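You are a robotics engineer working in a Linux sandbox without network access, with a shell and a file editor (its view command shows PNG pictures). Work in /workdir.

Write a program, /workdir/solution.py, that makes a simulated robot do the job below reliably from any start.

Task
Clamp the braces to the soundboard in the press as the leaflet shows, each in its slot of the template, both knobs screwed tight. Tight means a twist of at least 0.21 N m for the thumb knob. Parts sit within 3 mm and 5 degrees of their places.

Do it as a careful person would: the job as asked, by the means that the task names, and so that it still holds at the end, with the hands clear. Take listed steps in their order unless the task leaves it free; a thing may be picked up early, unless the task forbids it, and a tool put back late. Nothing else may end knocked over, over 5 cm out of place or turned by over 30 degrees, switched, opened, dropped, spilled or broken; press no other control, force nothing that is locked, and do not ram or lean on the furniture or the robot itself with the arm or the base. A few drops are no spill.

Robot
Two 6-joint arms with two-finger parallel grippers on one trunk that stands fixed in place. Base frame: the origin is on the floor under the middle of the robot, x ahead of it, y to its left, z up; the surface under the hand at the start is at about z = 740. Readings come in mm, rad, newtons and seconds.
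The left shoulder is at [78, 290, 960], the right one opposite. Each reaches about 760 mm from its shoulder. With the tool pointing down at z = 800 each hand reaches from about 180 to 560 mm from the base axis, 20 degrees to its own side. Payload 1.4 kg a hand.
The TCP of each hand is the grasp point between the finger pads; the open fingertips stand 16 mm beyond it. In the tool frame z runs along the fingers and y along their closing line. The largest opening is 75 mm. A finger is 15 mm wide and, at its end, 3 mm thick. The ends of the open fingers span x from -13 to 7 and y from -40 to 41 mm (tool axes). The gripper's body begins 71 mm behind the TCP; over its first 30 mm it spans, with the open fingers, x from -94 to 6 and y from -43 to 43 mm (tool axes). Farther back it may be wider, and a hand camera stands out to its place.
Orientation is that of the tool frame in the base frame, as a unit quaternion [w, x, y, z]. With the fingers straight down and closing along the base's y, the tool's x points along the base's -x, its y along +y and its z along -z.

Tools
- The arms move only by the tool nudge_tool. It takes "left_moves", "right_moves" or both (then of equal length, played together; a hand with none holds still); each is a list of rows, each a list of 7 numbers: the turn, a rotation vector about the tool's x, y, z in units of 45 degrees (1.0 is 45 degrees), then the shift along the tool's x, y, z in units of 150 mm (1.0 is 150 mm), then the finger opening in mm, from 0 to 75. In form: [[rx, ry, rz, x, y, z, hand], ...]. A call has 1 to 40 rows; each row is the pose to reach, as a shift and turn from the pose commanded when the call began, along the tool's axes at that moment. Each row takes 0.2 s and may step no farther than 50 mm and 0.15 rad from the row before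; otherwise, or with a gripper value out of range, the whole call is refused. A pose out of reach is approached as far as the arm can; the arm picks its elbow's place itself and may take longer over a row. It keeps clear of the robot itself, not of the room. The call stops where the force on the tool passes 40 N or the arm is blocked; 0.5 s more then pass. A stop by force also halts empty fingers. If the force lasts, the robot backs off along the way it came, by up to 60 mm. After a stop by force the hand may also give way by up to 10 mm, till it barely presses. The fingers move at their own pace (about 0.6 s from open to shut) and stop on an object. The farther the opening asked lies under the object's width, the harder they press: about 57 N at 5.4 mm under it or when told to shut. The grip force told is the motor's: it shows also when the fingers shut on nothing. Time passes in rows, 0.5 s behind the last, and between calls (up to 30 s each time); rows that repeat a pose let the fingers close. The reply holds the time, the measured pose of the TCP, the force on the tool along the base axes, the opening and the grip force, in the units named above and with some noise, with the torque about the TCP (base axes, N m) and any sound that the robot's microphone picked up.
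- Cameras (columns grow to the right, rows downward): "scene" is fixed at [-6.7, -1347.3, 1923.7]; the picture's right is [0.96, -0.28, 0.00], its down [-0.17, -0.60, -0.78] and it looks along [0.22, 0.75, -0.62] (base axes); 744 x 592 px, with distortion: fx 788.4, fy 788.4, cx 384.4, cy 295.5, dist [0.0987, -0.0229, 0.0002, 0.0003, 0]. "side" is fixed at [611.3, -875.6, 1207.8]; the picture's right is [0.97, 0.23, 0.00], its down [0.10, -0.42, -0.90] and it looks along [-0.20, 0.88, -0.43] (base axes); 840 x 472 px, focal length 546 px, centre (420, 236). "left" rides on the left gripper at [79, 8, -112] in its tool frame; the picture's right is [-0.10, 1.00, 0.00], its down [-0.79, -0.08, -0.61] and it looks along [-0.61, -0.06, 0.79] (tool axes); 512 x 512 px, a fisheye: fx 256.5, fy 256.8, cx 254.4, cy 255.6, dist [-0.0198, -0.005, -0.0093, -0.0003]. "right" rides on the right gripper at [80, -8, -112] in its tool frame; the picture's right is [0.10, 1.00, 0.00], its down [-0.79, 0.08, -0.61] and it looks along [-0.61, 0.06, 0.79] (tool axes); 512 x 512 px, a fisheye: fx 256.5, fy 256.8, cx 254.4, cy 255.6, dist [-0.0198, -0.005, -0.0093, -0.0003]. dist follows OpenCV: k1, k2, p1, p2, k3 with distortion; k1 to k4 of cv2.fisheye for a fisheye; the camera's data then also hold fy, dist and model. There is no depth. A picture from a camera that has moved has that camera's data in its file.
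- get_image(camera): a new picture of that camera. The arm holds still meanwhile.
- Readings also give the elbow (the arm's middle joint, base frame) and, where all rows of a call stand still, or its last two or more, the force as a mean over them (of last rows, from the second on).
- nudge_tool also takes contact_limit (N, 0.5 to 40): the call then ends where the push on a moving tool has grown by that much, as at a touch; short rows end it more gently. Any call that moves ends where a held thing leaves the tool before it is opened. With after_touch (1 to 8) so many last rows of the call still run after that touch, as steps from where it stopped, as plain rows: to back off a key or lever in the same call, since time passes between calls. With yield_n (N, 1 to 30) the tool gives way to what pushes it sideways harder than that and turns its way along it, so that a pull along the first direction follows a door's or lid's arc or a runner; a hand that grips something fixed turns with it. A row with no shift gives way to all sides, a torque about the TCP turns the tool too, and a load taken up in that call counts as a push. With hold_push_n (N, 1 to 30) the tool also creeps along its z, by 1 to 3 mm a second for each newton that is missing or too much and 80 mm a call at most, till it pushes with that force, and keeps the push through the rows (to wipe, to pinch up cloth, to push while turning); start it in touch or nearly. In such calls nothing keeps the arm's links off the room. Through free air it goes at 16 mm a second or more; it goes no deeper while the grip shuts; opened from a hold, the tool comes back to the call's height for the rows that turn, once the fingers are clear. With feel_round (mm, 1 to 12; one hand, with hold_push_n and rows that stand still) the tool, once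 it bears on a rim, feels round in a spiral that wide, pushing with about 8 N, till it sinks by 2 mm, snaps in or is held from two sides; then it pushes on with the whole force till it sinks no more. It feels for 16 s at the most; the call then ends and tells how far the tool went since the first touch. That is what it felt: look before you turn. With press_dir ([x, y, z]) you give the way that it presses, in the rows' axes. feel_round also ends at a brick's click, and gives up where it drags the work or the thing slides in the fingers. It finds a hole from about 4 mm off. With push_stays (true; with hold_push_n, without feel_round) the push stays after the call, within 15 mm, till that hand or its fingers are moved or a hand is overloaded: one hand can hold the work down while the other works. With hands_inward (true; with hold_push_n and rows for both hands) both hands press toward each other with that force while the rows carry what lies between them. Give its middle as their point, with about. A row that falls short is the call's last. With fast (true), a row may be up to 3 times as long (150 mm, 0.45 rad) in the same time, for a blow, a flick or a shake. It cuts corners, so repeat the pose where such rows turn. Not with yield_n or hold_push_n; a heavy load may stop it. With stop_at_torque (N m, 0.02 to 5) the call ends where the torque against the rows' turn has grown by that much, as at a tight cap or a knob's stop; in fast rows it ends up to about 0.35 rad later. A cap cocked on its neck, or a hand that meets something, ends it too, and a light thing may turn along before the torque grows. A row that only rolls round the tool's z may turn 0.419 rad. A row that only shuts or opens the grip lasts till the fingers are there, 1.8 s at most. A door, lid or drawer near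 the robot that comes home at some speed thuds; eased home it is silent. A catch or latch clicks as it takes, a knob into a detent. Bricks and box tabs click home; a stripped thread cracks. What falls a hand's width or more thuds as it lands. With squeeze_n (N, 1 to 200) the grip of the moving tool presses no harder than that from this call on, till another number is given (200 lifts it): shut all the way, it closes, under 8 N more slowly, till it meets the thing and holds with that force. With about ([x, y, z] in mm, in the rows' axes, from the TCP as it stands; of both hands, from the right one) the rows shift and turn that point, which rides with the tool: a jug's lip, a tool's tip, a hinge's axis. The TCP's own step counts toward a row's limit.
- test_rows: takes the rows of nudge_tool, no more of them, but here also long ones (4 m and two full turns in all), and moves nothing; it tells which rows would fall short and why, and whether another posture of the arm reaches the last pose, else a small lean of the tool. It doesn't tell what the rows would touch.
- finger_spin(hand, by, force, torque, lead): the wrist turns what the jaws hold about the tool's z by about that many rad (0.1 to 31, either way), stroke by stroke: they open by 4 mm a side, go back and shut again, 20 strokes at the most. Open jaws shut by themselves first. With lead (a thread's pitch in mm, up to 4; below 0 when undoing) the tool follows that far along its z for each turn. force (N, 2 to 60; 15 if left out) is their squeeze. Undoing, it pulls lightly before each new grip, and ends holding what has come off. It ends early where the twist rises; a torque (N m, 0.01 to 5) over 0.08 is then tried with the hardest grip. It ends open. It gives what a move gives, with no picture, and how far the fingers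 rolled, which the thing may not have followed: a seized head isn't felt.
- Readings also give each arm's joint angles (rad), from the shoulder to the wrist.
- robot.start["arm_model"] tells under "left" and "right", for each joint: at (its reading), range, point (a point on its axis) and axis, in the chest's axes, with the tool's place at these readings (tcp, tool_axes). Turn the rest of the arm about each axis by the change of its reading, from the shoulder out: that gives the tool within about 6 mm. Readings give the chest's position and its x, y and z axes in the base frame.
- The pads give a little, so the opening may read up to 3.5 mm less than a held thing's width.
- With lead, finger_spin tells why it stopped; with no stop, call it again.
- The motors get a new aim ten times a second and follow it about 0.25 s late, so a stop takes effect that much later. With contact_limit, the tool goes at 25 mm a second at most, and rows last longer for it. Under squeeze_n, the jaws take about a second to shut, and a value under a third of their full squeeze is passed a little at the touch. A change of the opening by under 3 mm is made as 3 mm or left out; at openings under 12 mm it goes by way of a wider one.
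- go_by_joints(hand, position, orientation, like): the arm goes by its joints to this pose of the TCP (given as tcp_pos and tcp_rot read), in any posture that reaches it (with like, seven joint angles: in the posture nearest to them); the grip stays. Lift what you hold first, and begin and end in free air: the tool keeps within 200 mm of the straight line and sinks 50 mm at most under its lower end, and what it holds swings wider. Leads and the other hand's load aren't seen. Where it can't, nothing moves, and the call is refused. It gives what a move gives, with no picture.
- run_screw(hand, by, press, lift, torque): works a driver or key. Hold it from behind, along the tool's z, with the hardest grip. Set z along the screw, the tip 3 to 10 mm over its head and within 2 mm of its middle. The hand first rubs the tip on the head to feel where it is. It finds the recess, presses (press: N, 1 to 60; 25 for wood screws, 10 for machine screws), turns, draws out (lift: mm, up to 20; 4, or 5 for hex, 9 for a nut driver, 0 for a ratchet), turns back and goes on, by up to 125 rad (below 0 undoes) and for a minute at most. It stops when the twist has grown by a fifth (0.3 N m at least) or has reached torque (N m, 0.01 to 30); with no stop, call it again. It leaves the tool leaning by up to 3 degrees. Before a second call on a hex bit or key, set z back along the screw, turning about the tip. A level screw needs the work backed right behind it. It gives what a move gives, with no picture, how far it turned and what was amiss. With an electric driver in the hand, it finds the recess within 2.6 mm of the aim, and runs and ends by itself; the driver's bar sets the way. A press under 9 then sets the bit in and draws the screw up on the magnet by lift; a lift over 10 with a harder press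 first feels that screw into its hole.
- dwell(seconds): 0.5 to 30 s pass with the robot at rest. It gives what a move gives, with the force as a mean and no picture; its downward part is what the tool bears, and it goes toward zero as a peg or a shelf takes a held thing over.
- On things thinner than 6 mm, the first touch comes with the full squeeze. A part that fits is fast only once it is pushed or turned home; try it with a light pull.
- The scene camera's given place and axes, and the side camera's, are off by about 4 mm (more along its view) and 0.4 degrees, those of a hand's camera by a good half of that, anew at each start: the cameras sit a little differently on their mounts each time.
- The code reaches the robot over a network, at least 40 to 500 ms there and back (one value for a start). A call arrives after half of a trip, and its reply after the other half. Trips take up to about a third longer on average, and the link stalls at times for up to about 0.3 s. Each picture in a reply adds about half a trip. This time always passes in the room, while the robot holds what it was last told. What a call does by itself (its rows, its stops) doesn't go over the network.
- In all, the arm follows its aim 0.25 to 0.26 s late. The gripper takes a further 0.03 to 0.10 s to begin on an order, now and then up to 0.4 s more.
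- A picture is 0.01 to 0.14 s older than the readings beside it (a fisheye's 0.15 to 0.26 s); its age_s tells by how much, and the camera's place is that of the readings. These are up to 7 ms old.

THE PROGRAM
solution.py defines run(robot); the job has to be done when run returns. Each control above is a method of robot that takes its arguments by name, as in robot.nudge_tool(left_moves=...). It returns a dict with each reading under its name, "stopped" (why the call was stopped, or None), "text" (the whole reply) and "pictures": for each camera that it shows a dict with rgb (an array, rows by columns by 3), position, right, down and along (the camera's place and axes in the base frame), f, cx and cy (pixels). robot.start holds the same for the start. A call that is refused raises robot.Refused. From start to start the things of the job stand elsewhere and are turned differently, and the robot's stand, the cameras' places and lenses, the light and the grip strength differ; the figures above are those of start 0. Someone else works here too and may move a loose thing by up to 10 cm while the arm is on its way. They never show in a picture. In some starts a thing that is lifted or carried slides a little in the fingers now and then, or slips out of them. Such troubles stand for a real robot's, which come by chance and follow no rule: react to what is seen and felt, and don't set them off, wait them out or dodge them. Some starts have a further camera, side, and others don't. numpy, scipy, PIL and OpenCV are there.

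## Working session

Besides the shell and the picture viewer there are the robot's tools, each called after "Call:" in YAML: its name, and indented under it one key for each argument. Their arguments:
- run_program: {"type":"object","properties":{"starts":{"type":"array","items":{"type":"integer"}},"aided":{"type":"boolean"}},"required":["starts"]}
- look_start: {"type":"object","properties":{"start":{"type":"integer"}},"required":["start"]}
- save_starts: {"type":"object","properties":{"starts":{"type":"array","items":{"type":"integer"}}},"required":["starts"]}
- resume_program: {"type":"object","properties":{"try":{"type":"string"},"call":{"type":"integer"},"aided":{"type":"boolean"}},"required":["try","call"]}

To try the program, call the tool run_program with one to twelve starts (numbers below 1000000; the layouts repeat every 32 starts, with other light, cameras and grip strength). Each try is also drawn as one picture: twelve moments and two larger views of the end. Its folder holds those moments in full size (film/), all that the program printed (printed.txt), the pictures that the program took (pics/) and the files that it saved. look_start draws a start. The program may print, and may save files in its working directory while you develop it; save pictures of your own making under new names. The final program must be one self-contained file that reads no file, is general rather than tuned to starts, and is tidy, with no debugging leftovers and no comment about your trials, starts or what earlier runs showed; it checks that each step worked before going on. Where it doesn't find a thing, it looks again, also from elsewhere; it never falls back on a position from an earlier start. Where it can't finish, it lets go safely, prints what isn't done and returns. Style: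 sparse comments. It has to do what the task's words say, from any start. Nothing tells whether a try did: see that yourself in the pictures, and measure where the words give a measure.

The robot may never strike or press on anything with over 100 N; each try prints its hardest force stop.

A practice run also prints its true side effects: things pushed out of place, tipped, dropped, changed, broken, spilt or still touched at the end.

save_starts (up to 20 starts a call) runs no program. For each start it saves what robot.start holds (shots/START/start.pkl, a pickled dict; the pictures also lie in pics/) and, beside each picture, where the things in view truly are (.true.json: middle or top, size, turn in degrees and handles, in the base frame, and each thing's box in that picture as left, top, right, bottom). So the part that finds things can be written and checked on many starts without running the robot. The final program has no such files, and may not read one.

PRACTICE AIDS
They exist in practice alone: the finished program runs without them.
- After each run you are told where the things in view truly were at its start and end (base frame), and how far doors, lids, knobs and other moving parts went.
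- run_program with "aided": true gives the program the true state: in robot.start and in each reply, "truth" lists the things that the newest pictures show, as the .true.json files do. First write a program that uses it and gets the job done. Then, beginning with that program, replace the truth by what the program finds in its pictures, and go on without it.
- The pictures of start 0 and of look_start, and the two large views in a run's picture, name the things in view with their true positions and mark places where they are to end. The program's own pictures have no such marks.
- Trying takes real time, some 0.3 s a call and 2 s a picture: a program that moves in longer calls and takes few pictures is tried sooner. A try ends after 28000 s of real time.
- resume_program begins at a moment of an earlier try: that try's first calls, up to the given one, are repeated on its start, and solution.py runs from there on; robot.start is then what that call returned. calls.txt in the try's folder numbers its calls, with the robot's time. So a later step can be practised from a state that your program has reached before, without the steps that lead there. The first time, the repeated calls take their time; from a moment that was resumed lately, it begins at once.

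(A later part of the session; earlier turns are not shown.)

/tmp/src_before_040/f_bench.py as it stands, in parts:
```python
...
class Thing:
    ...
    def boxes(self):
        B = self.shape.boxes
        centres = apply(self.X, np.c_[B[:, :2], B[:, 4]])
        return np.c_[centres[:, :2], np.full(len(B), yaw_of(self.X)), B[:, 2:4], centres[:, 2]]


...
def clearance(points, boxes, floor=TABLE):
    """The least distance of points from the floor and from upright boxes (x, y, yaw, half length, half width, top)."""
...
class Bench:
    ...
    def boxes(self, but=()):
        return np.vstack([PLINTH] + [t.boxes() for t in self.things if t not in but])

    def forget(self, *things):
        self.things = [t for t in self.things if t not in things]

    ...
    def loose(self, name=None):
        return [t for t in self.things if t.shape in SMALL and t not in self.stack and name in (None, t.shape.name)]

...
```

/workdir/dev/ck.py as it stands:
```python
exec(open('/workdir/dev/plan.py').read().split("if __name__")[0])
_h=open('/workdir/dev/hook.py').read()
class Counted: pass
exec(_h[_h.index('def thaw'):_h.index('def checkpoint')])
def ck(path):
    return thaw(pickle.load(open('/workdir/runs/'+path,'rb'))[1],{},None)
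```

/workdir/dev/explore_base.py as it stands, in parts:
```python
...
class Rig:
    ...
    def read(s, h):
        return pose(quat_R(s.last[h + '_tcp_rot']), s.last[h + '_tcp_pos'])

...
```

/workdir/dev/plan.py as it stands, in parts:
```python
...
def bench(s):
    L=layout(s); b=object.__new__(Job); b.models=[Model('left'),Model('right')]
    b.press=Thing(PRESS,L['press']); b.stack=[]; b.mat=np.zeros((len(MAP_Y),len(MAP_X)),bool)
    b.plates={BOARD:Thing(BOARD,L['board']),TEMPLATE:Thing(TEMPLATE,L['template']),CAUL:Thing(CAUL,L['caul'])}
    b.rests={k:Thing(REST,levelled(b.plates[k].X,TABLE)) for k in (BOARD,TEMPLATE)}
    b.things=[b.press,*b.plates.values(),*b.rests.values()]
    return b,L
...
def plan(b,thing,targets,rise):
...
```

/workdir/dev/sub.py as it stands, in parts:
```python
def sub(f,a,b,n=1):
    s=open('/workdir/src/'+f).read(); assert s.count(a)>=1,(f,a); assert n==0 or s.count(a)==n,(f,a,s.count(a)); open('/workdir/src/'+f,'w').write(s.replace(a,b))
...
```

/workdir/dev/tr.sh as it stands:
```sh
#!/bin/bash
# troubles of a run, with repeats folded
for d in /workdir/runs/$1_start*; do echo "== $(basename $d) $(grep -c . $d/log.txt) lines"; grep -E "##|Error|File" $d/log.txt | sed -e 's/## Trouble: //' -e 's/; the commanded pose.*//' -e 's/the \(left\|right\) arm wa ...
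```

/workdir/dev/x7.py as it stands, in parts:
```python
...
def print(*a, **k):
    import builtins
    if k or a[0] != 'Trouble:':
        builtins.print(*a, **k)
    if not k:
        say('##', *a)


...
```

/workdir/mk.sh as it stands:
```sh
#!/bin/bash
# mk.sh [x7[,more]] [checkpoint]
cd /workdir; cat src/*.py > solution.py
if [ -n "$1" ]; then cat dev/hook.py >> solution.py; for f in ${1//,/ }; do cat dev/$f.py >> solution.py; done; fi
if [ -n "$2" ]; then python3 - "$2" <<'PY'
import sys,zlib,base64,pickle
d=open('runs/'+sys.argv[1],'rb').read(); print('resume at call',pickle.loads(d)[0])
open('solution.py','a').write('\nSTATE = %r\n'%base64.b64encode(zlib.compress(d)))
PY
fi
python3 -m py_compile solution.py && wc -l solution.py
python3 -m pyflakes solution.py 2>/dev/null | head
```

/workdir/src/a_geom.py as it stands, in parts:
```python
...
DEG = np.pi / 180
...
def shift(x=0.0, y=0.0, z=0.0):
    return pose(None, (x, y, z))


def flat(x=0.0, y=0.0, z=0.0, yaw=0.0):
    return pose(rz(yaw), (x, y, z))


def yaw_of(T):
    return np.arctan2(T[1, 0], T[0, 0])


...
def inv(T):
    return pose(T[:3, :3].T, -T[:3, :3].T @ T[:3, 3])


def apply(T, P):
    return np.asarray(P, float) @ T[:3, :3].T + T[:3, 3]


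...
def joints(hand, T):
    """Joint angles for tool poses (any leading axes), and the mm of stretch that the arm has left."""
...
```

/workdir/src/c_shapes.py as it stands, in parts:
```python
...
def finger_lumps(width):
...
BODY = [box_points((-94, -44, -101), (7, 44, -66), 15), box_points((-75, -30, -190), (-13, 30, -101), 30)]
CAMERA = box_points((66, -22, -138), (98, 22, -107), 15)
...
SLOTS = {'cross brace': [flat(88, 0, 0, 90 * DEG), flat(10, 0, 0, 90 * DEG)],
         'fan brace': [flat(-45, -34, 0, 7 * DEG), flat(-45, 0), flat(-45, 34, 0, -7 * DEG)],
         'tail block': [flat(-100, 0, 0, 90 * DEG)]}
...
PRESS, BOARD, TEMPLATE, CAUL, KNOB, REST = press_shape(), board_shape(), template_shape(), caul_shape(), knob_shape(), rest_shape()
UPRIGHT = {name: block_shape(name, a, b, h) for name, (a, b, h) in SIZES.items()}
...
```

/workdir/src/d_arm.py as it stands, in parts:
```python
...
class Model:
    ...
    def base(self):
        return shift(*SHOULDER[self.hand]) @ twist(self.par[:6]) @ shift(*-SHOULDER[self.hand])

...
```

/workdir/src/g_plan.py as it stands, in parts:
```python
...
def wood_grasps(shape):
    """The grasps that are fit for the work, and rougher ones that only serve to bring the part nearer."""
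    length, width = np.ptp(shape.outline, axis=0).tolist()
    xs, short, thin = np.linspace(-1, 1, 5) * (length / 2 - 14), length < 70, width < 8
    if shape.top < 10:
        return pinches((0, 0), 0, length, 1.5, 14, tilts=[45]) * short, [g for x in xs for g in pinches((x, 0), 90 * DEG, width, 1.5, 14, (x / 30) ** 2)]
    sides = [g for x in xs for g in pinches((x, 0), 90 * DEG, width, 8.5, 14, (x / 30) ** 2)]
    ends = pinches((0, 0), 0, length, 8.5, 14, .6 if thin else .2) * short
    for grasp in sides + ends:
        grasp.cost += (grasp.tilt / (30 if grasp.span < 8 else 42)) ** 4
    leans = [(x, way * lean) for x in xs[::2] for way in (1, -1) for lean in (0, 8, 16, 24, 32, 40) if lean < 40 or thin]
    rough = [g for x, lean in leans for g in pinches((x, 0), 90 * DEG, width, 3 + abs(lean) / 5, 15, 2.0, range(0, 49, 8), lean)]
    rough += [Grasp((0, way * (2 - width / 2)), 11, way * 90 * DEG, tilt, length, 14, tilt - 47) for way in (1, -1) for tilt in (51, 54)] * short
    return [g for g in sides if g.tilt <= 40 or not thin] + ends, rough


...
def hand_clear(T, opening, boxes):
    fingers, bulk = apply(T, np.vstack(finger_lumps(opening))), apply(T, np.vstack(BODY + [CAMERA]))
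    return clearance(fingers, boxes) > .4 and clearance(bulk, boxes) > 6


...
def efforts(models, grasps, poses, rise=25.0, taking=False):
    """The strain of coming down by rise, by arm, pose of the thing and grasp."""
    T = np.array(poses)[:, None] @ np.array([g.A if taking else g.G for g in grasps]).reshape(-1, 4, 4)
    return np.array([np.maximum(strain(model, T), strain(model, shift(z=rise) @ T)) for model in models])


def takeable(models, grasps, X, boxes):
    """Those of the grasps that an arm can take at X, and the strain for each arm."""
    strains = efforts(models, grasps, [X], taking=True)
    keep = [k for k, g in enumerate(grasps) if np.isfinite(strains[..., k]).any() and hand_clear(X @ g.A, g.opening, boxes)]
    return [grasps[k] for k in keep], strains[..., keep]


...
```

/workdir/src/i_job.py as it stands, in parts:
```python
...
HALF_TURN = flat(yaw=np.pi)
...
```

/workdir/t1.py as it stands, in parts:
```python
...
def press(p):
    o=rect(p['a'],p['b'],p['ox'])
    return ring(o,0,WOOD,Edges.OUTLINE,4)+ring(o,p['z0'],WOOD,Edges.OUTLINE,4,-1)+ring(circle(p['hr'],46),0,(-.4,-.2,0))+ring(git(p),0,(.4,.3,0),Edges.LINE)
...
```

```bash
cd /workdir && cat > /tmp/t8.py <<'EOF'
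exec(open('/workdir/dev/ck.py').read())
b=ck('037_start100/ck_9.pkl')
t=Thing(UPRIGHT['tail block'],flat(758,-244,740,97*DEG))
b.forget(*b.loose('tail block'))
print([(k.shape.name,k.X[:3,3].round(),round(yaw_of(k.X)/DEG)) for k in b.things])
for x in (755,758,761,770):
    t.X=flat(x,-244,740,97*DEG)
    for g in t.shape.rough[-4:]:
        T=t.X@g.A
        fingers, bulk = apply(T, np.vstack(finger_lumps(g.opening))), apply(T, np.vstack(BODY + [CAMERA]))
        q,sp=joints('right',inv(b.models[1].base())@T)
        print(x,g.tilt,efforts(b.models,[g],[t.X],taking=True)[1,0,0].round(1),round(sp,1),(q/DEG).round(),[(k.shape.name,round(clearance(bulk,k.boxes(),0),1)) for k in b.things if clearance(bulk,k.boxes(),0)<20],round(clearance(fingers,b.boxes()),1),bulk[:,2].min().round(1))
EOF
python3 /tmp/t8.py
```

```text
[('press', array([590.,  37., 764.]), 90), ('rest', array([ 513., -221.,  740.]), 0), ('rest', array([572., 323., 740.]), 4), ('caul', array([394.,  34., 740.]), 94), ('soundboard', array([590.,  37., 764.]), 90), ('template', array([590.,  37., 766.]), 90), ('fan brace', array([ 358., -643.,  743.]), 81), ('cross brace', array([591., 125., 766.]), 0), ('cross brace', array([591.,  47., 766.]), 180), ('fan brace', array([624.,  -8., 766.]), 97), ('fan brace', array([590.,  -8., 766.]), 90), ('fan brace', array([556.,  -7., 766.]), -97)]
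755 51 inf -335.3 [  6.  85.  25. 121.  91. 178.] [] 11.0 757.7
755 54 inf -345.4 [  6.  85.  25. 123.  91. 179.] [] 11.0 749.7
755 51 2.6 13.8 [ 5. 78. 40. 11. 88. -1.] [('rest', np.float64(3.7))] 11.0 757.7
755 54 1.3 23.6 [ 5. 75. 49.  2. 88. -1.] [('rest', np.float64(0.9))] 11.0 749.7
758 51 inf -338.3 [  6.  85.  25. 121.  91. 178.] [] 11.0 757.7
758 54 inf -348.4 [  6.  85.  25. 123.  91. 179.] [] 11.0 749.7
758 51 3.4 10.8 [ 5. 79. 37. 12. 88. -1.] [('rest', np.float64(5.5))] 11.0 757.7
758 54 1.6 20.6 [ 5. 76. 46.  4. 88. -1.] [('rest', np.float64(3.9))] 11.0 749.7
761 51 inf -341.3 [  6.  85.  25. 121.  91. 178.] [] 11.0 757.7
761 54 inf -351.4 [  6.  85.  25. 123.  91. 179.] [] 11.0 749.7
761 51 4.6 7.8 [ 5. 81. 34. 14. 88. -1.] [('rest', np.float64(8.0))] 11.0 757.7
761 54 1.9 17.6 [ 5. 77. 44.  5. 88. -1.] [('rest', np.float64(3.9))] 11.0 749.7
770 51 inf -350.2 [  5.  85.  25. 121.  91. 178.] [] 11.0 757.7
770 54 inf -360.4 [  5.  85.  25. 123.  91. 179.] [] 11.0 749.7
770 51 inf -1.1 [ 5. 85. 25. 18. 88. -1.] [('rest', np.float64(13.9))] 11.0 757.7
770 54 4.2 8.6 [ 5. 82. 35.  9. 87. -1.] [('rest', np.float64(5.2))] 11.0 749.7
```

```bash
cd /workdir && python3 - <<'EOF'
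exec(open('dev/sub.py').read())
sub('g_plan.py','tilt, length, 14, tilt - 47) for way in (1, -1) for tilt in (51, 54)] * short','tilt, length, 14, 4) for way in (1, -1) for tilt in range(46, 55)] * short')
EOF
cat > /tmp/t8.py <<'EOF'
exec(open('/workdir/dev/ck.py').read())
b=ck('037_start100/ck_9.pkl')
t=Thing(UPRIGHT['tail block'],flat(758,-244,740,97*DEG))
b.forget(*b.loose('tail block'))
for x in range(750,773,3):
    t.X=flat(x,-244,740,97*DEG)
    g,s=takeable(b.models,t.shape.grasps+t.shape.rough,t.X,b.boxes())
    print(x,[(k.tilt,round(k.cost,1),round(float(v),1)) for k,v in zip(g,s.min(0)[0])])
EOF
python3 /tmp/t8.py; cat > /tmp/t9.py <<'EOF'
exec(open('/workdir/dev/plan.py').read().split("if __name__")[0])
for s in range(32):
    b,L=bench(s); row=[]
    b.mat[:]=True
    b.things=[b.press,b.plates[CAUL],*b.rests.values()]
    T=b.press.X@shift(z=2)
    for name in SLOTS:
        for slot in SLOTS[name]:
            targets=[T@slot,T@slot@HALF_TURN]; sh=UPRIGHT[name]
            c=(efforts(b.models,sh.grasps,targets,20)+[g.cost for g in sh.grasps]).min((0,1))
            o=[k for k in np.argsort(c) if any(hand_clear(X@sh.grasps[k].G,min(sh.grasps[k].opening,sh.grasps[k].span+7),b.boxes()) for X in targets)][0] if np.isfinite(c.min()) else None
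            row.append('NONE' if o is None else f"{c[o]:.1f}{'e' if sh.grasps[o].span>30 else 's'}{sh.grasps[o].tilt}")
    print(s,b.press.X[:2,3],*row)
EOF
python3 /tmp/t9.py
```

```text
750 [(47, 5.5, 7.3), (48, 5.6, 4.6), (49, 5.7, 3.1), (50, 5.7, 2.3)]
753 [(50, 3.9, 5.5), (48, 5.6, 6.6), (49, 5.7, 4.2), (50, 5.7, 3.0)]
756 [(50, 3.9, 8.3), (49, 5.7, 6.0), (50, 5.7, 4.0)]
759 [(50, 5.7, 5.6), (51, 5.8, 3.8)]
762 [(50, 5.7, 8.4), (51, 5.8, 5.2), (52, 5.9, 3.6), (53, 5.9, 2.7)]
765 [(51, 5.8, 7.7), (52, 5.9, 4.9), (53, 5.9, 3.5)]
768 [(52, 5.9, 7.2), (53, 5.9, 4.8)]
771 [(53, 5.9, 7.0)]
0 [485.  90.] 0.3s10 0.4s15 1.4s20 0.8s15 0.4s10 0.8s20
1 [585. -10.] 1.5s30 2.5s35 3.0e40 2.4e35 1.9e30 1.2s30
2 [485.  40.] 0.3s15 0.6s20 1.7e25 1.2s20 0.6s15 0.5s15
3 [ 535. -110.] 1.3s30 0.7s20 1.4e25 0.7s-5 0.4s10 0.5s15
4 [585.  40.] 1.2s30 1.8s30 3.9e45 3.1e40 2.3e35 1.6s30
5 [535.  40.] 0.6s20 1.0s25 2.5e35 2.0e30 1.5s20 0.9s25
6 [535.  40.] 0.6s20 1.0s25 2.5e35 2.0e30 1.5s20 0.9s25
7 [485. -60.] 0.7s20 0.6s20 0.7s-5 0.4s10 0.3s5 0.3s10
8 [585. -10.] 1.5s30 2.5s35 3.0e40 2.4e35 1.9e30 1.2s30
9 [535.  40.] 0.6s20 1.0s25 2.5e35 2.0e30 1.5s20 0.9s25
10 [485.  90.] 0.3s10 0.4s15 1.4s20 0.8s15 0.4s10 0.8s20
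11 [635.  40.] 2.0s35 2.9s40 6.8e50 5.1e50 3.5e40 2.8s40
12 [485. -60.] 0.7s20 0.6s20 0.7s-5 0.4s10 0.3s5 0.3s10
13 [585. -10.] 1.5s30 2.5s35 3.0e40 2.4e35 1.9e30 1.2s30
14 [535.  40.] 0.6s20 1.0s25 2.5e35 2.0e30 1.5s20 0.9s25
15 [485. -10.] 0.5s15 0.9s25 1.2s-10 0.7s15 0.4s10 0.4s15
16 [535. -10.] 0.9s25 1.5s30 2.0e30 1.6e25 0.9s20 0.7s20
17 [585. -10.] 1.5s30 2.5s35 3.0e40 2.4e35 1.9e30 1.2s30
18 [585.  40.] 1.2s30 1.8s30 3.9e45 3.1e40 2.3e35 1.6s30
19 [535. -60.] 1.2s30 1.0s25 1.6e25 1.0s-5 0.6s15 0.6s20
20 [485. -10.] 0.5s15 0.9s25 1.2s-10 0.7s15 0.4s10 0.4s15
21 [485. -10.] 0.5s15 0.9s25 1.2s-10 0.7s15 0.4s10 0.4s15
22 [535.  40.] 0.6s20 1.0s25 2.5e35 2.0e30 1.5s20 0.9s25
23 [485.  40.] 0.3s15 0.6s20 1.7e25 1.2s20 0.6s15 0.5s15
24 [535. -60.] 1.2s30 1.0s25 1.6e25 1.0s-5 0.6s15 0.6s20
25 [ 535. -110.] 1.3s30 0.7s20 1.4e25 0.7s-5 0.4s10 0.5s15
26 [ 485. -110.] 0.7s20 0.4s15 0.5s0 0.3s5 0.2s5 0.2s10
27 [485.  40.] 0.3s15 0.6s20 1.7e25 1.2s20 0.6s15 0.5s15
28 [485. -60.] 0.7s20 0.6s20 0.7s-5 0.4s10 0.3s5 0.3s10
29 [535.  90.] 0.5s15 0.7s20 2.3e30 1.6e25 0.9s-5 1.3s30
30 [535. -10.] 0.9s25 1.5s30 2.0e30 1.6e25 0.9s20 0.7s20
31 [535.  90.] 0.5s15 0.7s20 2.3e30 1.6e25 0.9s-5 1.3s30
```

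```bash
cd /workdir && sed -i 's/^    pass$//' dev/hook.py && ./mk.sh x7
```

```text
2169 solution.py
```

Call:
run_program:
  starts: [101,109,113,132,128,131,134,135,138,139,140,142]
  aided: true

```text
start 101: the program ran to its end; ended at 1790 s after 773 calls; force stops 0; side effects: none; picture: runs/040_start101/film.png
truly, at the start (base frame, mm): spruce soundboard middle [540.0, 373.0, 765.0], turned 179.0 degrees; orange template middle [464.0, -202.0, 767.0], turned -180.0 degrees; cross brace middle [420.0, -296.0, 748.0], turned 6.0 degrees; cross brace middle [557.0, -489.0, 748.0], turned -129.0 degrees; tail block middle [712.0, -337.0, 748.0], turned 11.0 degrees; fan brace middle [650.0, -159.0, 748.0], turned -88.0 degrees; fan brace middle [549.0, -413.0, 743.0], turned 14.0 degrees; fan brace middle [392.0, -448.0, 748.0], turned 170.0 degrees; clear caul middle [358.0, 38.0, 757.0], turned -94.0 degrees; thumb knob middle [317.0, 381.0, 748.0], turned -120.0 degrees; thumb knob middle [345.0, 264.0, 748.0], turned 141.0 degrees; brace holder middle [454.0, -352.0, 743.0], turned -90.0 degrees; press base middle [535.0, 40.0, 774.0], turned -90.0 degrees; template rest middle [449.0, -201.0, 752.0], turned -90.0 degrees
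truly, at the end (base frame, mm): spruce soundboard middle [535.0, 40.0, 765.0], turned -90.0 degrees; orange template middle [535.0, 40.0, 770.0], turned -90.0 degrees; cross brace middle [534.0, 129.0, 774.0], turned 180.0 degrees; cross brace middle [534.0, 50.0, 774.0], turned -179.0 degrees; tail block middle [535.0, -59.0, 774.0], turned 0.0 degrees; fan brace middle [534.0, -4.0, 774.0], turned -90.0 degrees; fan brace middle [500.0, -4.0, 774.0], turned 83.0 degrees; fan brace middle [568.0, -4.0, 774.0], turned -83.0 degrees; clear caul middle [535.0, 40.0, 799.0], turned -90.0 degrees; thumb knob middle [535.0, 171.0, 801.0], turned 167.0 degrees; thumb knob middle [535.0, -91.0, 801.0], turned 76.0 degrees; brace holder middle [454.0, -352.0, 743.0], turned -90.0 degrees; soundboard rest middle [525.0, 373.0, 752.0], turned -91.0 degrees; template rest middle [449.0, -201.0, 752.0], turned -90.0 degrees
left: [] real 1612

start 109: the program ran to its end; ended at 1887 s after 950 calls; force stops 0; side effects: none; picture: runs/040_start109/film.png
truly, at the start (base frame, mm): spruce soundboard middle [505.0, 266.0, 765.0], turned -178.0 degrees; orange template middle [510.0, -269.0, 767.0], turned 180.0 degrees; cross brace middle [652.0, -300.0, 748.0], turned 81.0 degrees; cross brace middle [481.0, -533.0, 748.0], turned -37.0 degrees; tail block middle [355.0, -488.0, 748.0], turned -89.0 degrees; fan brace middle [715.0, -429.0, 748.0], turned -100.0 degrees; fan brace middle [517.0, -423.0, 752.0], turned 0.0 degrees; fan brace middle [712.0, -261.0, 748.0], turned -42.0 degrees; clear caul middle [389.0, -31.0, 757.0], turned -90.0 degrees; thumb knob middle [651.0, 396.0, 748.0], turned 118.0 degrees; thumb knob middle [534.0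, 376.0, 748.0], turned 45.0 degrees; soundboard rest middle [490.0, 265.0, 752.0], turned -88.0 degrees; press base middle [585.0, -10.0, 774.0], turned -90.0 degrees; brace holder middle [504.0, -402.0, 743.0], turned -90.0 degrees; template rest middle [495.0, -268.0, 752.0], turned -90.0 degrees
truly, at the end (base frame, mm): spruce soundboard middle [571.0, -15.0, 765.0], turned -96.0 degrees; orange template middle [570.0, -15.0, 770.0], turned -96.0 degrees; cross brace middle [571.0, -5.0, 774.0], turned 174.0 degrees; cross brace middle [580.0, 72.0, 774.0], turned 174.0 degrees; tail block middle [559.0, -114.0, 774.0], turned -6.0 degrees; fan brace middle [565.0, -60.0, 774.0], turned -97.0 degrees; fan brace middle [599.0, -64.0, 774.0], turned 91.0 degrees; fan brace middle [532.0, -56.0, 774.0], turned -103.0 degrees; clear caul middle [570.0, -15.0, 799.0], turned -96.0 degrees; thumb knob middle [557.0, -145.0, 801.0], turned 56.0 degrees; thumb knob middle [584.0, 115.0, 801.0], turned -13.0 degrees; brace holder middle [504.0, -402.0, 743.0], turned -90.0 degrees; template rest middle [495.0, -268.0, 752.0], turned -90.0 degrees; soundboard rest middle [490.0, 265.0, 752.0], turned -88.0 degrees
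left: [] real 1739

start 113: the program ran to its end; ended at 289 s after 189 calls; force stops 0; side effects: none; picture: runs/040_start113/film.png
truly, at the start (base frame, mm): spruce soundboard middle [485.0, 300.0, 765.0], turned 173.0 degrees; orange template middle [517.0, -271.0, 767.0], turned 176.0 degrees; cross brace middle [410.0, -379.0, 752.0], turned -3.0 degrees; cross brace middle [533.0, -202.0, 748.0], turned -10.0 degrees; tail block middle [342.0, -301.0, 748.0], turned -84.0 degrees; fan brace middle [734.0, -400.0, 748.0], turned 70.0 degrees; fan brace middle [653.0, -524.0, 748.0], turned 11.0 degrees; fan brace middle [426.0, -538.0, 748.0], turned -53.0 degrees; clear caul middle [401.0, -16.0, 757.0], turned -93.0 degrees; thumb knob middle [676.0, 473.0, 748.0], turned -9.0 degrees; thumb knob middle [513.0, 489.0, 748.0], turned 3.0 degrees; soundboard rest middle [470.0, 302.0, 752.0], turned -97.0 degrees; brace holder middle [502.0, -405.0, 743.0], turned -93.0 degrees; template rest middle [502.0, -270.0, 752.0], turned -94.0 degrees
truly, at the end (base frame, mm): spruce soundboard middle [577.0, 25.0, 792.0], turned -99.0 degrees; orange template middle [517.0, -271.0, 767.0], turned 176.0 degrees; cross brace middle [410.0, -379.0, 752.0], turned -3.0 degrees; cross brace middle [533.0, -202.0, 748.0], turned -10.0 degrees; tail block middle [342.0, -301.0, 748.0], turned -84.0 degrees; fan brace middle [734.0, -400.0, 748.0], turned 70.0 degrees; fan brace middle [653.0, -524.0, 748.0], turned 11.0 degrees; fan brace middle [426.0, -538.0, 748.0], turned -53.0 degrees; clear caul middle [401.0, -16.0, 757.0], turned -93.0 degrees; thumb knob middle [676.0, 473.0, 748.0], turned -9.0 degrees; thumb knob middle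 [513.0, 489.0, 748.0], turned 3.0 degrees; brace holder middle [502.0, -405.0, 743.0], turned -93.0 degrees; soundboard rest middle [471.0, 302.0, 752.0], turned -96.0 degrees; template rest middle [502.0, -270.0, 752.0], turned -94.0 degrees
left: ['the soundboard'] real 274

start 132: the program ran to its end; ended at 1826 s after 888 calls; force stops 0; side effects: none; picture: runs/040_start132/film.png
truly, at the start (base frame, mm): spruce soundboard middle [567.0, 320.0, 765.0], turned -176.0 degrees; orange template middle [510.0, -219.0, 767.0], turned 180.0 degrees; cross brace middle [472.0, -457.0, 748.0], turned -96.0 degrees; cross brace middle [398.0, -472.0, 748.0], turned 100.0 degrees; tail block middle [751.0, -240.0, 748.0], turned 97.0 degrees; fan brace middle [544.0, -301.0, 748.0], turned -5.0 degrees; fan brace middle [550.0, -456.0, 748.0], turned -107.0 degrees; fan brace middle [683.0, -476.0, 748.0], turned 21.0 degrees; clear caul middle [390.0, 33.0, 757.0], turned -86.0 degrees; thumb knob middle [402.0, 511.0, 748.0], turned 130.0 degrees; thumb knob middle [529.0, 460.0, 748.0], turned -121.0 degrees; soundboard rest middle [552.0, 319.0, 752.0], turned -86.0 degrees; brace holder middle [504.0, -352.0, 743.0], turned -90.0 degrees; template rest middle [495.0, -218.0, 752.0], turned -90.0 degrees
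truly, at the end (base frame, mm): spruce soundboard middle [568.0, 43.0, 765.0], turned -85.0 degrees; orange template middle [568.0, 43.0, 770.0], turned -85.0 degrees; cross brace middle [560.0, 131.0, 774.0], turned 5.0 degrees; cross brace middle [566.0, 54.0, 774.0], turned 5.0 degrees; tail block middle [575.0, -56.0, 774.0], turned -176.0 degrees; fan brace middle [572.0, -1.0, 774.0], turned -85.0 degrees; fan brace middle [605.0, 2.0, 774.0], turned -78.0 degrees; fan brace middle [538.0, -5.0, 774.0], turned 88.0 degrees; clear caul middle [567.0, 43.0, 799.0], turned -85.0 degrees; thumb knob middle [556.0, 173.0, 801.0], turned 71.0 degrees; thumb knob middle [579.0, -88.0, 801.0], turned 145.0 degrees; brace holder middle [504.0, -352.0, 743.0], turned -90.0 degrees; soundboard rest middle [552.0, 319.0, 752.0], turned -86.0 degrees; template rest middle [495.0, -218.0, 752.0], turned -90.0 degrees
left: [] real 1642

start 128: the program ran to its end; ended at 1140 s after 670 calls; force stops 0; side effects: none; picture: runs/040_start128/film.png
truly, at the start (base frame, mm): spruce soundboard middle [378.0, 399.0, 765.0], turned 180.0 degrees; orange template middle [404.0, -168.0, 767.0], turned 180.0 degrees; cross brace middle [244.0, -252.0, 748.0], turned 46.0 degrees; cross brace middle [316.0, -332.0, 752.0], turned 1.0 degrees; tail block middle [695.0, -230.0, 748.0], turned -65.0 degrees; fan brace middle [593.0, -402.0, 748.0], turned -176.0 degrees; fan brace middle [487.0, -389.0, 748.0], turned -176.0 degrees; fan brace middle [611.0, -182.0, 748.0], turned 98.0 degrees; clear caul middle [306.0, 104.0, 757.0], turned -91.0 degrees; thumb knob middle [599.0, 425.0, 748.0], turned -78.0 degrees; thumb knob middle [520.0, 572.0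, 748.0], turned 87.0 degrees; press base middle [485.0, 90.0, 774.0], turned -90.0 degrees; brace holder middle [409.0, -309.0, 743.0], turned -89.0 degrees; soundboard rest middle [363.0, 399.0, 752.0], turned -90.0 degrees; template rest middle [389.0, -168.0, 752.0], turned -90.0 degrees
truly, at the end (base frame, mm): spruce soundboard middle [486.0, 90.0, 765.0], turned -90.0 degrees; orange template middle [486.0, 89.0, 770.0], turned -90.0 degrees; cross brace middle [244.0, -252.0, 748.0], turned 46.0 degrees; cross brace middle [263.0, 292.0, 744.0], turned -120.0 degrees; tail block middle [695.0, -230.0, 748.0], turned -65.0 degrees; fan brace middle [593.0, -402.0, 748.0], turned -176.0 degrees; fan brace middle [487.0, -389.0, 748.0], turned -176.0 degrees; fan brace middle [611.0, -182.0, 748.0], turned 98.0 degrees; clear caul middle [306.0, 104.0, 757.0], turned -91.0 degrees; thumb knob middle [599.0, 425.0, 748.0], turned -78.0 degrees; thumb knob middle [520.0, 572.0, 748.0], turned 87.0 degrees; soundboard rest middle [363.0, 399.0, 752.0], turned -91.0 degrees; brace holder middle [409.0, -309.0, 743.0], turned -89.0 degrees; template rest middle [389.0, -168.0, 752.0], turned -90.0 degrees
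left: ['cross brace 1'] real 900

start 131: the program ran to its end; ended at 1498 s after 804 calls; force stops 0; side effects: none; picture: runs/040_start131/film.png
truly, at the start (base frame, mm): spruce soundboard middle [548.0, 189.0, 765.0], turned -176.0 degrees; orange template middle [460.0, -369.0, 767.0], turned 180.0 degrees; cross brace middle [393.0, -644.0, 748.0], turned -123.0 degrees; cross brace middle [307.0, -350.0, 748.0], turned 102.0 degrees; tail block middle [275.0, -480.0, 748.0], turned -100.0 degrees; fan brace middle [679.0, -385.0, 748.0], turned 24.0 degrees; fan brace middle [520.0, -441.0, 748.0], turned -7.0 degrees; fan brace middle [605.0, -583.0, 748.0], turned -141.0 degrees; clear caul middle [352.0, -107.0, 757.0], turned -89.0 degrees; thumb knob middle [315.0, 230.0, 748.0], turned 57.0 degrees; thumb knob middle [352.0, 366.0, 748.0], turned 32.0 degrees; brace holder middle [454.0, -502.0, 743.0], turned -90.0 degrees; press base middle [535.0, -110.0, 774.0], turned -90.0 degrees; template rest middle [445.0, -368.0, 752.0], turned -90.0 degrees; soundboard rest middle [533.0, 188.0, 752.0], turned -86.0 degrees
truly, at the end (base frame, mm): spruce soundboard middle [535.0, -109.0, 765.0], turned -90.0 degrees; orange template middle [535.0, -110.0, 770.0], turned -90.0 degrees; cross brace middle [534.0, -99.0, 774.0], turned 0.0 degrees; cross brace middle [535.0, -21.0, 774.0], turned 180.0 degrees; tail block middle [534.0, -209.0, 774.0], turned 0.0 degrees; fan brace middle [501.0, -155.0, 774.0], turned 83.0 degrees; fan brace middle [569.0, -154.0, 774.0], turned 97.0 degrees; fan brace middle [534.0, -154.0, 774.0], turned -91.0 degrees; clear caul middle [534.0, -109.0, 799.0], turned 90.0 degrees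; thumb knob middle [534.0, -241.0, 801.0], turned -27.0 degrees; thumb knob middle [534.0, 21.0, 801.0], turned -30.0 degrees; brace holder middle [454.0, -502.0, 743.0], turned -90.0 degrees; template rest middle [445.0, -368.0, 752.0], turned -90.0 degrees
left: [] real 1436

start 134: the program ran to its end; ended at 1391 s after 762 calls; force stops 0; side effects: none; picture: runs/040_start134/film.png
truly, at the start (base frame, mm): spruce soundboard middle [438.0, 359.0, 765.0], turned -176.0 degrees; orange template middle [458.0, -205.0, 767.0], turned -180.0 degrees; cross brace middle [273.0, -393.0, 748.0], turned -93.0 degrees; cross brace middle [493.0, -447.0, 748.0], turned -123.0 degrees; tail block middle [659.0, -368.0, 748.0], turned -90.0 degrees; fan brace middle [321.0, -272.0, 748.0], turned 43.0 degrees; fan brace middle [410.0, -444.0, 748.0], turned 131.0 degrees; fan brace middle [654.0, -187.0, 748.0], turned 86.0 degrees; clear caul middle [364.0, 50.0, 757.0], turned -89.0 degrees; thumb knob middle [380.0, 250.0, 748.0], turned 3.0 degrees; thumb knob middle [578.0, 403.0, 748.0], turned 66.0 degrees; template rest middle [443.0, -205.0, 752.0], turned -90.0 degrees; brace holder middle [454.0, -352.0, 743.0], turned -90.0 degrees; press base middle [535.0, 40.0, 774.0], turned -90.0 degrees; soundboard rest middle [423.0, 358.0, 752.0], turned -86.0 degrees
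truly, at the end (base frame, mm): spruce soundboard middle [535.0, 39.0, 765.0], turned -90.0 degrees; orange template middle [535.0, 39.0, 770.0], turned -90.0 degrees; cross brace middle [535.0, 50.0, 774.0], turned 0.0 degrees; cross brace middle [535.0, 128.0, 774.0], turned -180.0 degrees; tail block middle [535.0, -61.0, 774.0], turned 0.0 degrees; fan brace middle [569.0, -6.0, 774.0], turned 97.0 degrees; fan brace middle [535.0, -5.0, 774.0], turned 90.0 degrees; fan brace middle [501.0, -5.0, 774.0], turned 83.0 degrees; clear caul middle [535.0, 40.0, 799.0], turned -90.0 degrees; thumb knob middle [535.0, 171.0, 801.0], turned -22.0 degrees; thumb knob middle [535.0, -91.0, 801.0], turned -4.0 degrees; soundboard rest middle [424.0, 358.0, 752.0], turned -86.0 degrees; brace holder middle [454.0, -352.0, 743.0], turned -90.0 degrees; template rest middle [443.0, -205.0, 752.0], turned -90.0 degrees
left: [] real 1355

start 135: the program ran to its end; ended at 1441 s after 749 calls; force stops 0; side effects: none; picture: runs/040_start135/film.png
truly, at the start (base frame, mm): spruce soundboard middle [410.0, 215.0, 765.0], turned 180.0 degrees; orange template middle [401.0, -320.0, 767.0], turned 180.0 degrees; cross brace middle [422.0, -544.0, 748.0], turned 22.0 degrees; cross brace middle [286.0, -556.0, 748.0], turned 74.0 degrees; tail block middle [611.0, -569.0, 748.0], turned 1.0 degrees; fan brace middle [361.0, -399.0, 748.0], turned 1.0 degrees; fan brace middle [221.0, -357.0, 748.0], turned -80.0 degrees; fan brace middle [661.0, -408.0, 748.0], turned 12.0 degrees; clear caul middle [311.0, -80.0, 757.0], turned -93.0 degrees; thumb knob middle [427.0, 336.0, 748.0], turned 78.0 degrees; thumb knob middle [436.0, 466.0, 748.0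], turned -67.0 degrees; template rest middle [386.0, -319.0, 752.0], turned -90.0 degrees; press base middle [485.0, -60.0, 774.0], turned -90.0 degrees; soundboard rest middle [395.0, 215.0, 752.0], turned -90.0 degrees; brace holder middle [404.0, -452.0, 743.0], turned -90.0 degrees
truly, at the end (base frame, mm): spruce soundboard middle [484.0, -60.0, 765.0], turned -90.0 degrees; orange template middle [485.0, -60.0, 770.0], turned -90.0 degrees; cross brace middle [484.0, -49.0, 774.0], turned 0.0 degrees; cross brace middle [484.0, 28.0, 774.0], turned -180.0 degrees; tail block middle [484.0, -159.0, 774.0], turned 0.0 degrees; fan brace middle [518.0, -104.0, 774.0], turned -83.0 degrees; fan brace middle [450.0, -105.0, 774.0], turned 83.0 degrees; fan brace middle [484.0, -104.0, 774.0], turned 90.0 degrees; clear caul middle [484.0, -60.0, 799.0], turned -90.0 degrees; thumb knob middle [485.0, 71.0, 801.0], turned 18.0 degrees; thumb knob middle [485.0, -191.0, 801.0], turned -166.0 degrees; brace holder middle [404.0, -452.0, 743.0], turned -90.0 degrees; template rest middle [386.0, -319.0, 752.0], turned -90.0 degrees; soundboard rest middle [395.0, 215.0, 752.0], turned -90.0 degrees
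left: [] real 1410

start 138: the program ran to its end; ended at 1623 s after 867 calls; force stops 0; side effects: none; picture: runs/040_start138/film.png
truly, at the start (base frame, mm): spruce soundboard middle [362.0, 376.0, 765.0], turned -179.0 degrees; orange template middle [444.0, -159.0, 767.0], turned -179.0 degrees; cross brace middle [309.0, -428.0, 748.0], turned -77.0 degrees; cross brace middle [272.0, -201.0, 748.0], turned -97.0 degrees; tail block middle [632.0, -276.0, 748.0], turned 113.0 degrees; fan brace middle [398.0, -399.0, 748.0], turned -17.0 degrees; fan brace middle [534.0, -443.0, 748.0], turned -98.0 degrees; fan brace middle [591.0, -395.0, 748.0], turned 113.0 degrees; clear caul middle [311.0, 97.0, 757.0], turned -89.0 degrees; thumb knob middle [540.0, 569.0, 748.0], turned -124.0 degrees; thumb knob middle [442.0, 620.0, 748.0], turned -137.0 degrees; soundboard rest middle [347.0, 375.0, 752.0], turned -89.0 degrees; brace holder middle [404.0, -302.0, 743.0], turned -90.0 degrees; template rest middle [429.0, -159.0, 752.0], turned -89.0 degrees
truly, at the end (base frame, mm): spruce soundboard middle [485.0, 90.0, 765.0], turned -90.0 degrees; orange template middle [485.0, 91.0, 770.0], turned -90.0 degrees; cross brace middle [485.0, 101.0, 774.0], turned 0.0 degrees; cross brace middle [485.0, 179.0, 774.0], turned 0.0 degrees; tail block middle [485.0, -9.0, 774.0], turned 180.0 degrees; fan brace middle [484.0, 45.0, 774.0], turned 90.0 degrees; fan brace middle [518.0, 46.0, 774.0], turned -83.0 degrees; fan brace middle [451.0, 46.0, 774.0], turned -97.0 degrees; clear caul middle [484.0, 91.0, 799.0], turned -90.0 degrees; thumb knob middle [485.0, -41.0, 801.0], turned 150.0 degrees; thumb knob middle [485.0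, 221.0, 801.0], turned 151.0 degrees; soundboard rest middle [347.0, 375.0, 752.0], turned -89.0 degrees; brace holder middle [404.0, -302.0, 743.0], turned -90.0 degrees; template rest middle [429.0, -159.0, 752.0], turned -89.0 degrees
left: [] real 1526

start 139: the program ran to its end; ended at 1874 s after 964 calls; force stops 0; side effects: none; picture: runs/040_start139/film.png
truly, at the start (base frame, mm): spruce soundboard middle [581.0, 317.0, 765.0], turned 179.0 degrees; orange template middle [558.0, -205.0, 767.0], turned 178.0 degrees; cross brace middle [402.0, -205.0, 748.0], turned -82.0 degrees; cross brace middle [574.0, -437.0, 748.0], turned 99.0 degrees; tail block middle [533.0, -274.0, 748.0], turned -18.0 degrees; fan brace middle [758.0, -458.0, 748.0], turned 149.0 degrees; fan brace middle [438.0, -439.0, 748.0], turned 13.0 degrees; fan brace middle [753.0, -274.0, 748.0], turned -50.0 degrees; clear caul middle [443.0, 46.0, 757.0], turned -92.0 degrees; thumb knob middle [389.0, 315.0, 748.0], turned -47.0 degrees; thumb knob middle [416.0, 467.0, 748.0], turned -170.0 degrees; soundboard rest middle [566.0, 318.0, 752.0], turned -91.0 degrees; brace holder middle [563.0, -350.0, 743.0], turned -89.0 degrees; press base middle [635.0, 40.0, 774.0], turned -90.0 degrees; template rest middle [543.0, -204.0, 752.0], turned -92.0 degrees
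truly, at the end (base frame, mm): spruce soundboard middle [597.0, 47.0, 765.0], turned -78.0 degrees; orange template middle [597.0, 47.0, 770.0], turned -78.0 degrees; cross brace middle [579.0, 134.0, 774.0], turned 12.0 degrees; cross brace middle [595.0, 57.0, 774.0], turned -168.0 degrees; tail block middle [618.0, -50.0, 774.0], turned 12.0 degrees; fan brace middle [573.0, -3.0, 774.0], turned 95.0 degrees; fan brace middle [639.0, 10.0, 774.0], turned 109.0 degrees; fan brace middle [606.0, 4.0, 774.0], turned -78.0 degrees; clear caul middle [597.0, 47.0, 799.0], turned -78.0 degrees; thumb knob middle [570.0, 175.0, 801.0], turned -87.0 degrees; thumb knob middle [624.0, -81.0, 801.0], turned 81.0 degrees; brace holder middle [563.0, -350.0, 743.0], turned -89.0 degrees; soundboard rest middle [566.0, 318.0, 752.0], turned -91.0 degrees; template rest middle [543.0, -204.0, 752.0], turned -92.0 degrees
left: [] real 1789

start 140: the program ran to its end; ended at 1447 s after 810 calls; force stops 0; side effects: none; picture: runs/040_start140/film.png
truly, at the start (base frame, mm): spruce soundboard middle [395.0, 212.0, 765.0], turned 179.0 degrees; orange template middle [410.0, -319.0, 767.0], turned 180.0 degrees; cross brace middle [287.0, -243.0, 748.0], turned -5.0 degrees; cross brace middle [707.0, -438.0, 748.0], turned 103.0 degrees; tail block middle [509.0, -562.0, 748.0], turned -68.0 degrees; fan brace middle [416.0, -530.0, 748.0], turned 152.0 degrees; fan brace middle [261.0, -361.0, 748.0], turned -104.0 degrees; fan brace middle [561.0, -409.0, 748.0], turned -24.0 degrees; clear caul middle [314.0, -55.0, 757.0], turned -93.0 degrees; thumb knob middle [477.0, 412.0, 748.0], turned 31.0 degrees; thumb knob middle [543.0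, 199.0, 748.0], turned 21.0 degrees; template rest middle [395.0, -318.0, 752.0], turned -90.0 degrees; soundboard rest middle [380.0, 212.0, 752.0], turned -91.0 degrees; brace holder middle [404.0, -452.0, 743.0], turned -90.0 degrees; press base middle [485.0, -60.0, 774.0], turned -90.0 degrees
truly, at the end (base frame, mm): spruce soundboard middle [485.0, -60.0, 765.0], turned -90.0 degrees; orange template middle [485.0, -59.0, 770.0], turned -90.0 degrees; cross brace middle [484.0, 28.0, 774.0], turned -180.0 degrees; cross brace middle [485.0, -50.0, 774.0], turned -180.0 degrees; tail block middle [485.0, -159.0, 774.0], turned 0.0 degrees; fan brace middle [484.0, -104.0, 774.0], turned -90.0 degrees; fan brace middle [519.0, -104.0, 774.0], turned -83.0 degrees; fan brace middle [450.0, -104.0, 774.0], turned 83.0 degrees; clear caul middle [484.0, -60.0, 799.0], turned -90.0 degrees; thumb knob middle [484.0, 71.0, 801.0], turned -40.0 degrees; thumb knob middle [485.0, -191.0, 801.0], turned -11.0 degrees; brace holder middle [404.0, -452.0, 743.0], turned -90.0 degrees; template rest middle [395.0, -318.0, 752.0], turned -90.0 degrees; soundboard rest middle [380.0, 212.0, 752.0], turned -90.0 degrees
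left: [] real 1406

start 142: the program ran to its end; ended at 1595 s after 766 calls; force stops 0; side effects: none; picture: runs/040_start142/film.png
truly, at the start (base frame, mm): spruce soundboard middle [438.0, 317.0, 765.0], turned -178.0 degrees; orange template middle [467.0, -208.0, 767.0], turned 177.0 degrees; cross brace middle [293.0, -211.0, 748.0], turned -73.0 degrees; cross brace middle [294.0, -466.0, 748.0], turned 90.0 degrees; tail block middle [646.0, -404.0, 748.0], turned -39.0 degrees; fan brace middle [479.0, -548.0, 748.0], turned -60.0 degrees; fan brace middle [699.0, -333.0, 748.0], turned -162.0 degrees; fan brace middle [391.0, -441.0, 748.0], turned -177.0 degrees; clear caul middle [326.0, 41.0, 757.0], turned -90.0 degrees; thumb knob middle [553.0, 434.0, 748.0], turned -162.0 degrees; thumb knob middle [618.0, 501.0, 748.0], turned 32.0 degrees; brace holder middle [454.0, -352.0, 743.0], turned -90.0 degrees; soundboard rest middle [423.0, 316.0, 752.0], turned -88.0 degrees; press base middle [535.0, 40.0, 774.0], turned -90.0 degrees; template rest middle [452.0, -206.0, 752.0], turned -93.0 degrees
truly, at the end (base frame, mm): spruce soundboard middle [535.0, 40.0, 765.0], turned -90.0 degrees; orange template middle [535.0, 40.0, 770.0], turned -90.0 degrees; cross brace middle [534.0, 127.0, 774.0], turned 0.0 degrees; cross brace middle [534.0, 50.0, 774.0], turned -180.0 degrees; tail block middle [535.0, -60.0, 774.0], turned 1.0 degrees; fan brace middle [534.0, -5.0, 774.0], turned -90.0 degrees; fan brace middle [500.0, -5.0, 774.0], turned -97.0 degrees; fan brace middle [568.0, -5.0, 774.0], turned -83.0 degrees; clear caul middle [534.0, 40.0, 799.0], turned -90.0 degrees; thumb knob middle [535.0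, 171.0, 801.0], turned 143.0 degrees; thumb knob middle [534.0, -91.0, 801.0], turned -53.0 degrees; soundboard rest middle [424.0, 316.0, 752.0], turned -87.0 degrees; brace holder middle [454.0, -352.0, 743.0], turned -90.0 degrees; template rest middle [452.0, -206.0, 752.0], turned -93.0 degrees
left: [] real 1438
```

```bash
cd /workdir; dev/tr.sh 040; cat runs/040_start113/log.txt | cut -c1-200 | head -60
```

```text
== 040_start101 184 lines
  [270s c122 p39] the cross brace is not where it was
  [1789s c773 p140] ## left: [] real 1612
== 040_start109 223 lines
  [556s c286 p79] the fan brace does not go in
  [920s c500 p127] stopped in row 10 (right hand): the held thing left the tool
  [1887s c950 p168] ## left: [] real 1739
== 040_start113 19 lines
  [115s c64 p19] the soundboard is not seen in the fingers
  [160s c88 p22] stopped in row 13 (left hand): the held thing left the tool
  [184s c102 p27] the soundboard is not to be seen (+7)
  [289s c189 p62] ## left: ['the soundboard'] real 274
== 040_start128 143 lines
  [261s c157 p52] stopped in row 6 (left hand): the held thing left the tool
  [287s c175 p59] the cross brace is not where it was
  [418s c251 p70] the cross brace cannot be reached
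  [435s c262 p74] the cross brace is not where it was
  [548s c331 p85] the cross brace cannot be reached (+5)
  [1140s c670 p140] ## left: ['cross brace 1'] real 900
== 040_start131 193 lines
  [248s c129 p39] the fingers missed the template
  [1498s c804 p147] ## left: [] real 1436
== 040_start132 213 lines
  [727s c368 p96] the tail block cannot be reached
  [1825s c888 p159] ## left: [] real 1642
== 040_start134 191 lines
  [1391s c762 p149] ## left: [] real 1355
== 040_start135 179 lines
  [714s c415 p121] the knob is not where it was
  [1441s c749 p139] ## left: [] real 1410
== 040_start138 208 lines
  [716s c409 p108] the tail block does not go in
  [1589s c849 p156] stopped in row 5 (left hand): the held thing left the tool
  [1623s c867 p159] ## left: [] real 1526
== 040_start139 210 lines
  [631s c336 p87] the fan brace is not where it was
  [1874s c964 p151] ## left: [] real 1789
== 040_start140 197 lines
  [681s c431 p116] the knob is not where it was (+2)
  [1447s c810 p154] ## left: [] real 1406
== 040_start142 184 lines
  [777s c406 p117] the knob is not where it was
  [1594s c766 p142] ## left: [] real 1438
[47s c29 p11] done finding the press real 39
[64s c37 p14] done finding the plates real 52
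[85s c47 p16] took @520,253 lean 0 soundboard left tilt 15 [ 36.11 -36.92  -3.27] span 30.6 width 31.8 calls 9
[97s c54 p16] put [  0.     0.     0.22 437.15 301.73 764.  ]
[110s c62 p18] took @521,344 lean 0 soundboard left tilt 35 [91.96 16.73 -1.99] span 52.0 width 51.4 calls 8
[115s c64 p19] ## Trouble: the soundboard is not seen in the fingers
[136s c75 p19] put [  0.     0.     0.22 437.15 301.73 764.  ]
[139s c77 p20] again soundboard [  0.01  -0.     0.25 432.89 296.19 764.4 ] [([427, 303, 765], -164, 0)]
[155s c87 p22] took @517,341 lean 0 soundboard left tilt 35 [91.96 16.73 -1.99] span 52.0 width 51.1 calls 10
[160s c88 p22] ## Trouble: the left arm was stopped: stopped in row 13 (left hand): the held thing left the tool; the commanded pose is now the measured one
[184s c102 p27] ## Trouble: the soundboard is not to be seen
[198s c114 p32] ## Trouble: the soundboard is not to be seen
[211s c126 p37] ## Trouble: the soundboard is not to be seen
[225s c138 p42] ## Trouble: the soundboard is not to be seen
[239s c150 p47] ## Trouble: the soundboard is not to be seen
[253s c162 p52] ## Trouble: the soundboard is not to be seen
[268s c174 p57] ## Trouble: the soundboard is not to be seen
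[282s c186 p62] ## Trouble: the soundboard is not to be seen
[289s c189 p62] ## left: ['the soundboard'] real 274
```

```bash
cd /workdir && grep -v "mend\|scan.*\[\]" runs/040_start128/log.txt | cut -c1-200 | sed -n 15,50p
```

```text
[164s c97 p32] proud template 0.9 [0.89, 0.93, 0.25, 0.3, 0.22] [([486, 89, 770], -90, 0)]
[164s c97 p32] done the template real 152
[167s c99 p33] scan [ 330 -250] ['fan 16@616,-177 0.74', 'cros16@320,-332 0.78', 'fan 16@493,-386 0.73']
[169s c101 p34] scan [ 500 -250] ['fan 16@612,-180 0.81', 'fan 16@490,-388 0.75', 'fan 16@596,-401 0.73', 'tail16@697,-227 0.65']
[172s c103 p35] scan [ 670 -250] ['fan 16@615,-181 0.86', 'fan 16@598,-403 0.82', 'tail16@699,-229 0.69']
[174s c105 p36] scan [ 670 -500] ['fan 16@597,-400 0.83']
[176s c107 p37] scan [ 500 -500] ['fan 16@596,-401 0.83', 'fan 16@490,-389 0.81']
[178s c109 p38] scan [ 330 -500] ['cros16@318,-335 0.83']
[187s c115 p41] scan [670 -50] ['fan 16@615,-179 0.87', 'tail16@699,-225 0.73']
[195s c118 p42] scan [330 250] ['knob17@596,434 0.59']
[197s c120 p43] scan [500 250] ['knob17@600,434 0.67', 'knob17@518,586 0.55']
[200s c122 p44] scan [670 250] ['knob17@599,434 0.70']
[202s c124 p45] scan [670 500] ['knob17@599,430 0.73', 'knob17@519,580 0.72']
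[205s c126 p46] scan [500 500] ['knob17@517,580 0.72']
[211s c131 p48] scan [ 318. -335.] ['cros16@319,-337 0.92', 'fan 16@492,-393 0.83', 'cros16@246,-255 0.74']
[227s c141 p50] took @323,-335 lean 0 cross brace right tilt 0 [ 0.   0.  10.5] span 9.0 width 8.1 calls 10
[239s c147 p50] put [  0.    0.   -1.4 260.  -88.  740. ]
[259s c156 p52] took @258,-94 lean 0 cross brace left tilt 10 [ 0.    0.   11.34] span 9.0 width 8.1 calls 8
[261s c157 p52] ## Trouble: the left arm was stopped: stopped in row 6 (left hand): the held thing left the tool; the commanded pose is now the measured one
[268s c162 p53] press [482.59  89.69] 90.2 [0.95] [([486, 89, 770], -90, 0)]
[276s c170 p57] scan [386.   8.] ['cros9@368,-15 0.87']
[276s c170 p57] again cross brace [  0.     0.    -0.79 386.33   7.59 804.32] [([244, -252, 748], 46, 0), ([368, -18, 744], 94, 90)]
[287s c175 p59] ## Trouble: the cross brace is not where it was
[295s c180 p60] press [484.73  91.46] 90.5 [0.93] [([486, 89, 770], -90, 0)]
[298s c182 p61] again cross brace [  -0.     -0.      0.81  246.23 -255.32  740.38] [([244, -252, 748], 46, 0), ([368, -18, 744], 94, 90)]
[301s c184 p62] scan [368. -15.] ['cros9@368,-18 0.83']
[324s c195 p64] took @368,-17 lean 0 cross brace left tilt 10 [0.   0.   4.34] span 16.0 width 14.9 calls 10
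[337s c202 p64] put [  0.     0.     3.14 324.   296.   740.  ]
[351s c212 p66] took @328,296 lean 0 cross brace left tilt 0 [0.  0.  3.5] span 16.0 width 15.2 calls 10
[361s c218 p66] put [ -0.    -0.    -2.09 260.   296.   740.  ]
[376s c229 p68] took @262,298 lean 0 cross brace left tilt 0 [0.  0.  3.5] span 16.0 width 15.2 calls 11
[392s c236 p68] put [  0.     0.     2.09 260.   328.   740.  ]
[404s c245 p70] took @262,325 lean 0 cross brace left tilt 0 [0.  0.  3.5] span 16.0 width 14.9 calls 9
[418s c251 p70] put [ -0.    -0.    -2.09 260.   296.   740.  ]
[418s c251 p70] ## Trouble: the cross brace cannot be reached
[426s c256 p71] press [484.22  93.2 ] 90.5 [0.95] [([486, 89, 770], -90, 0)]
```

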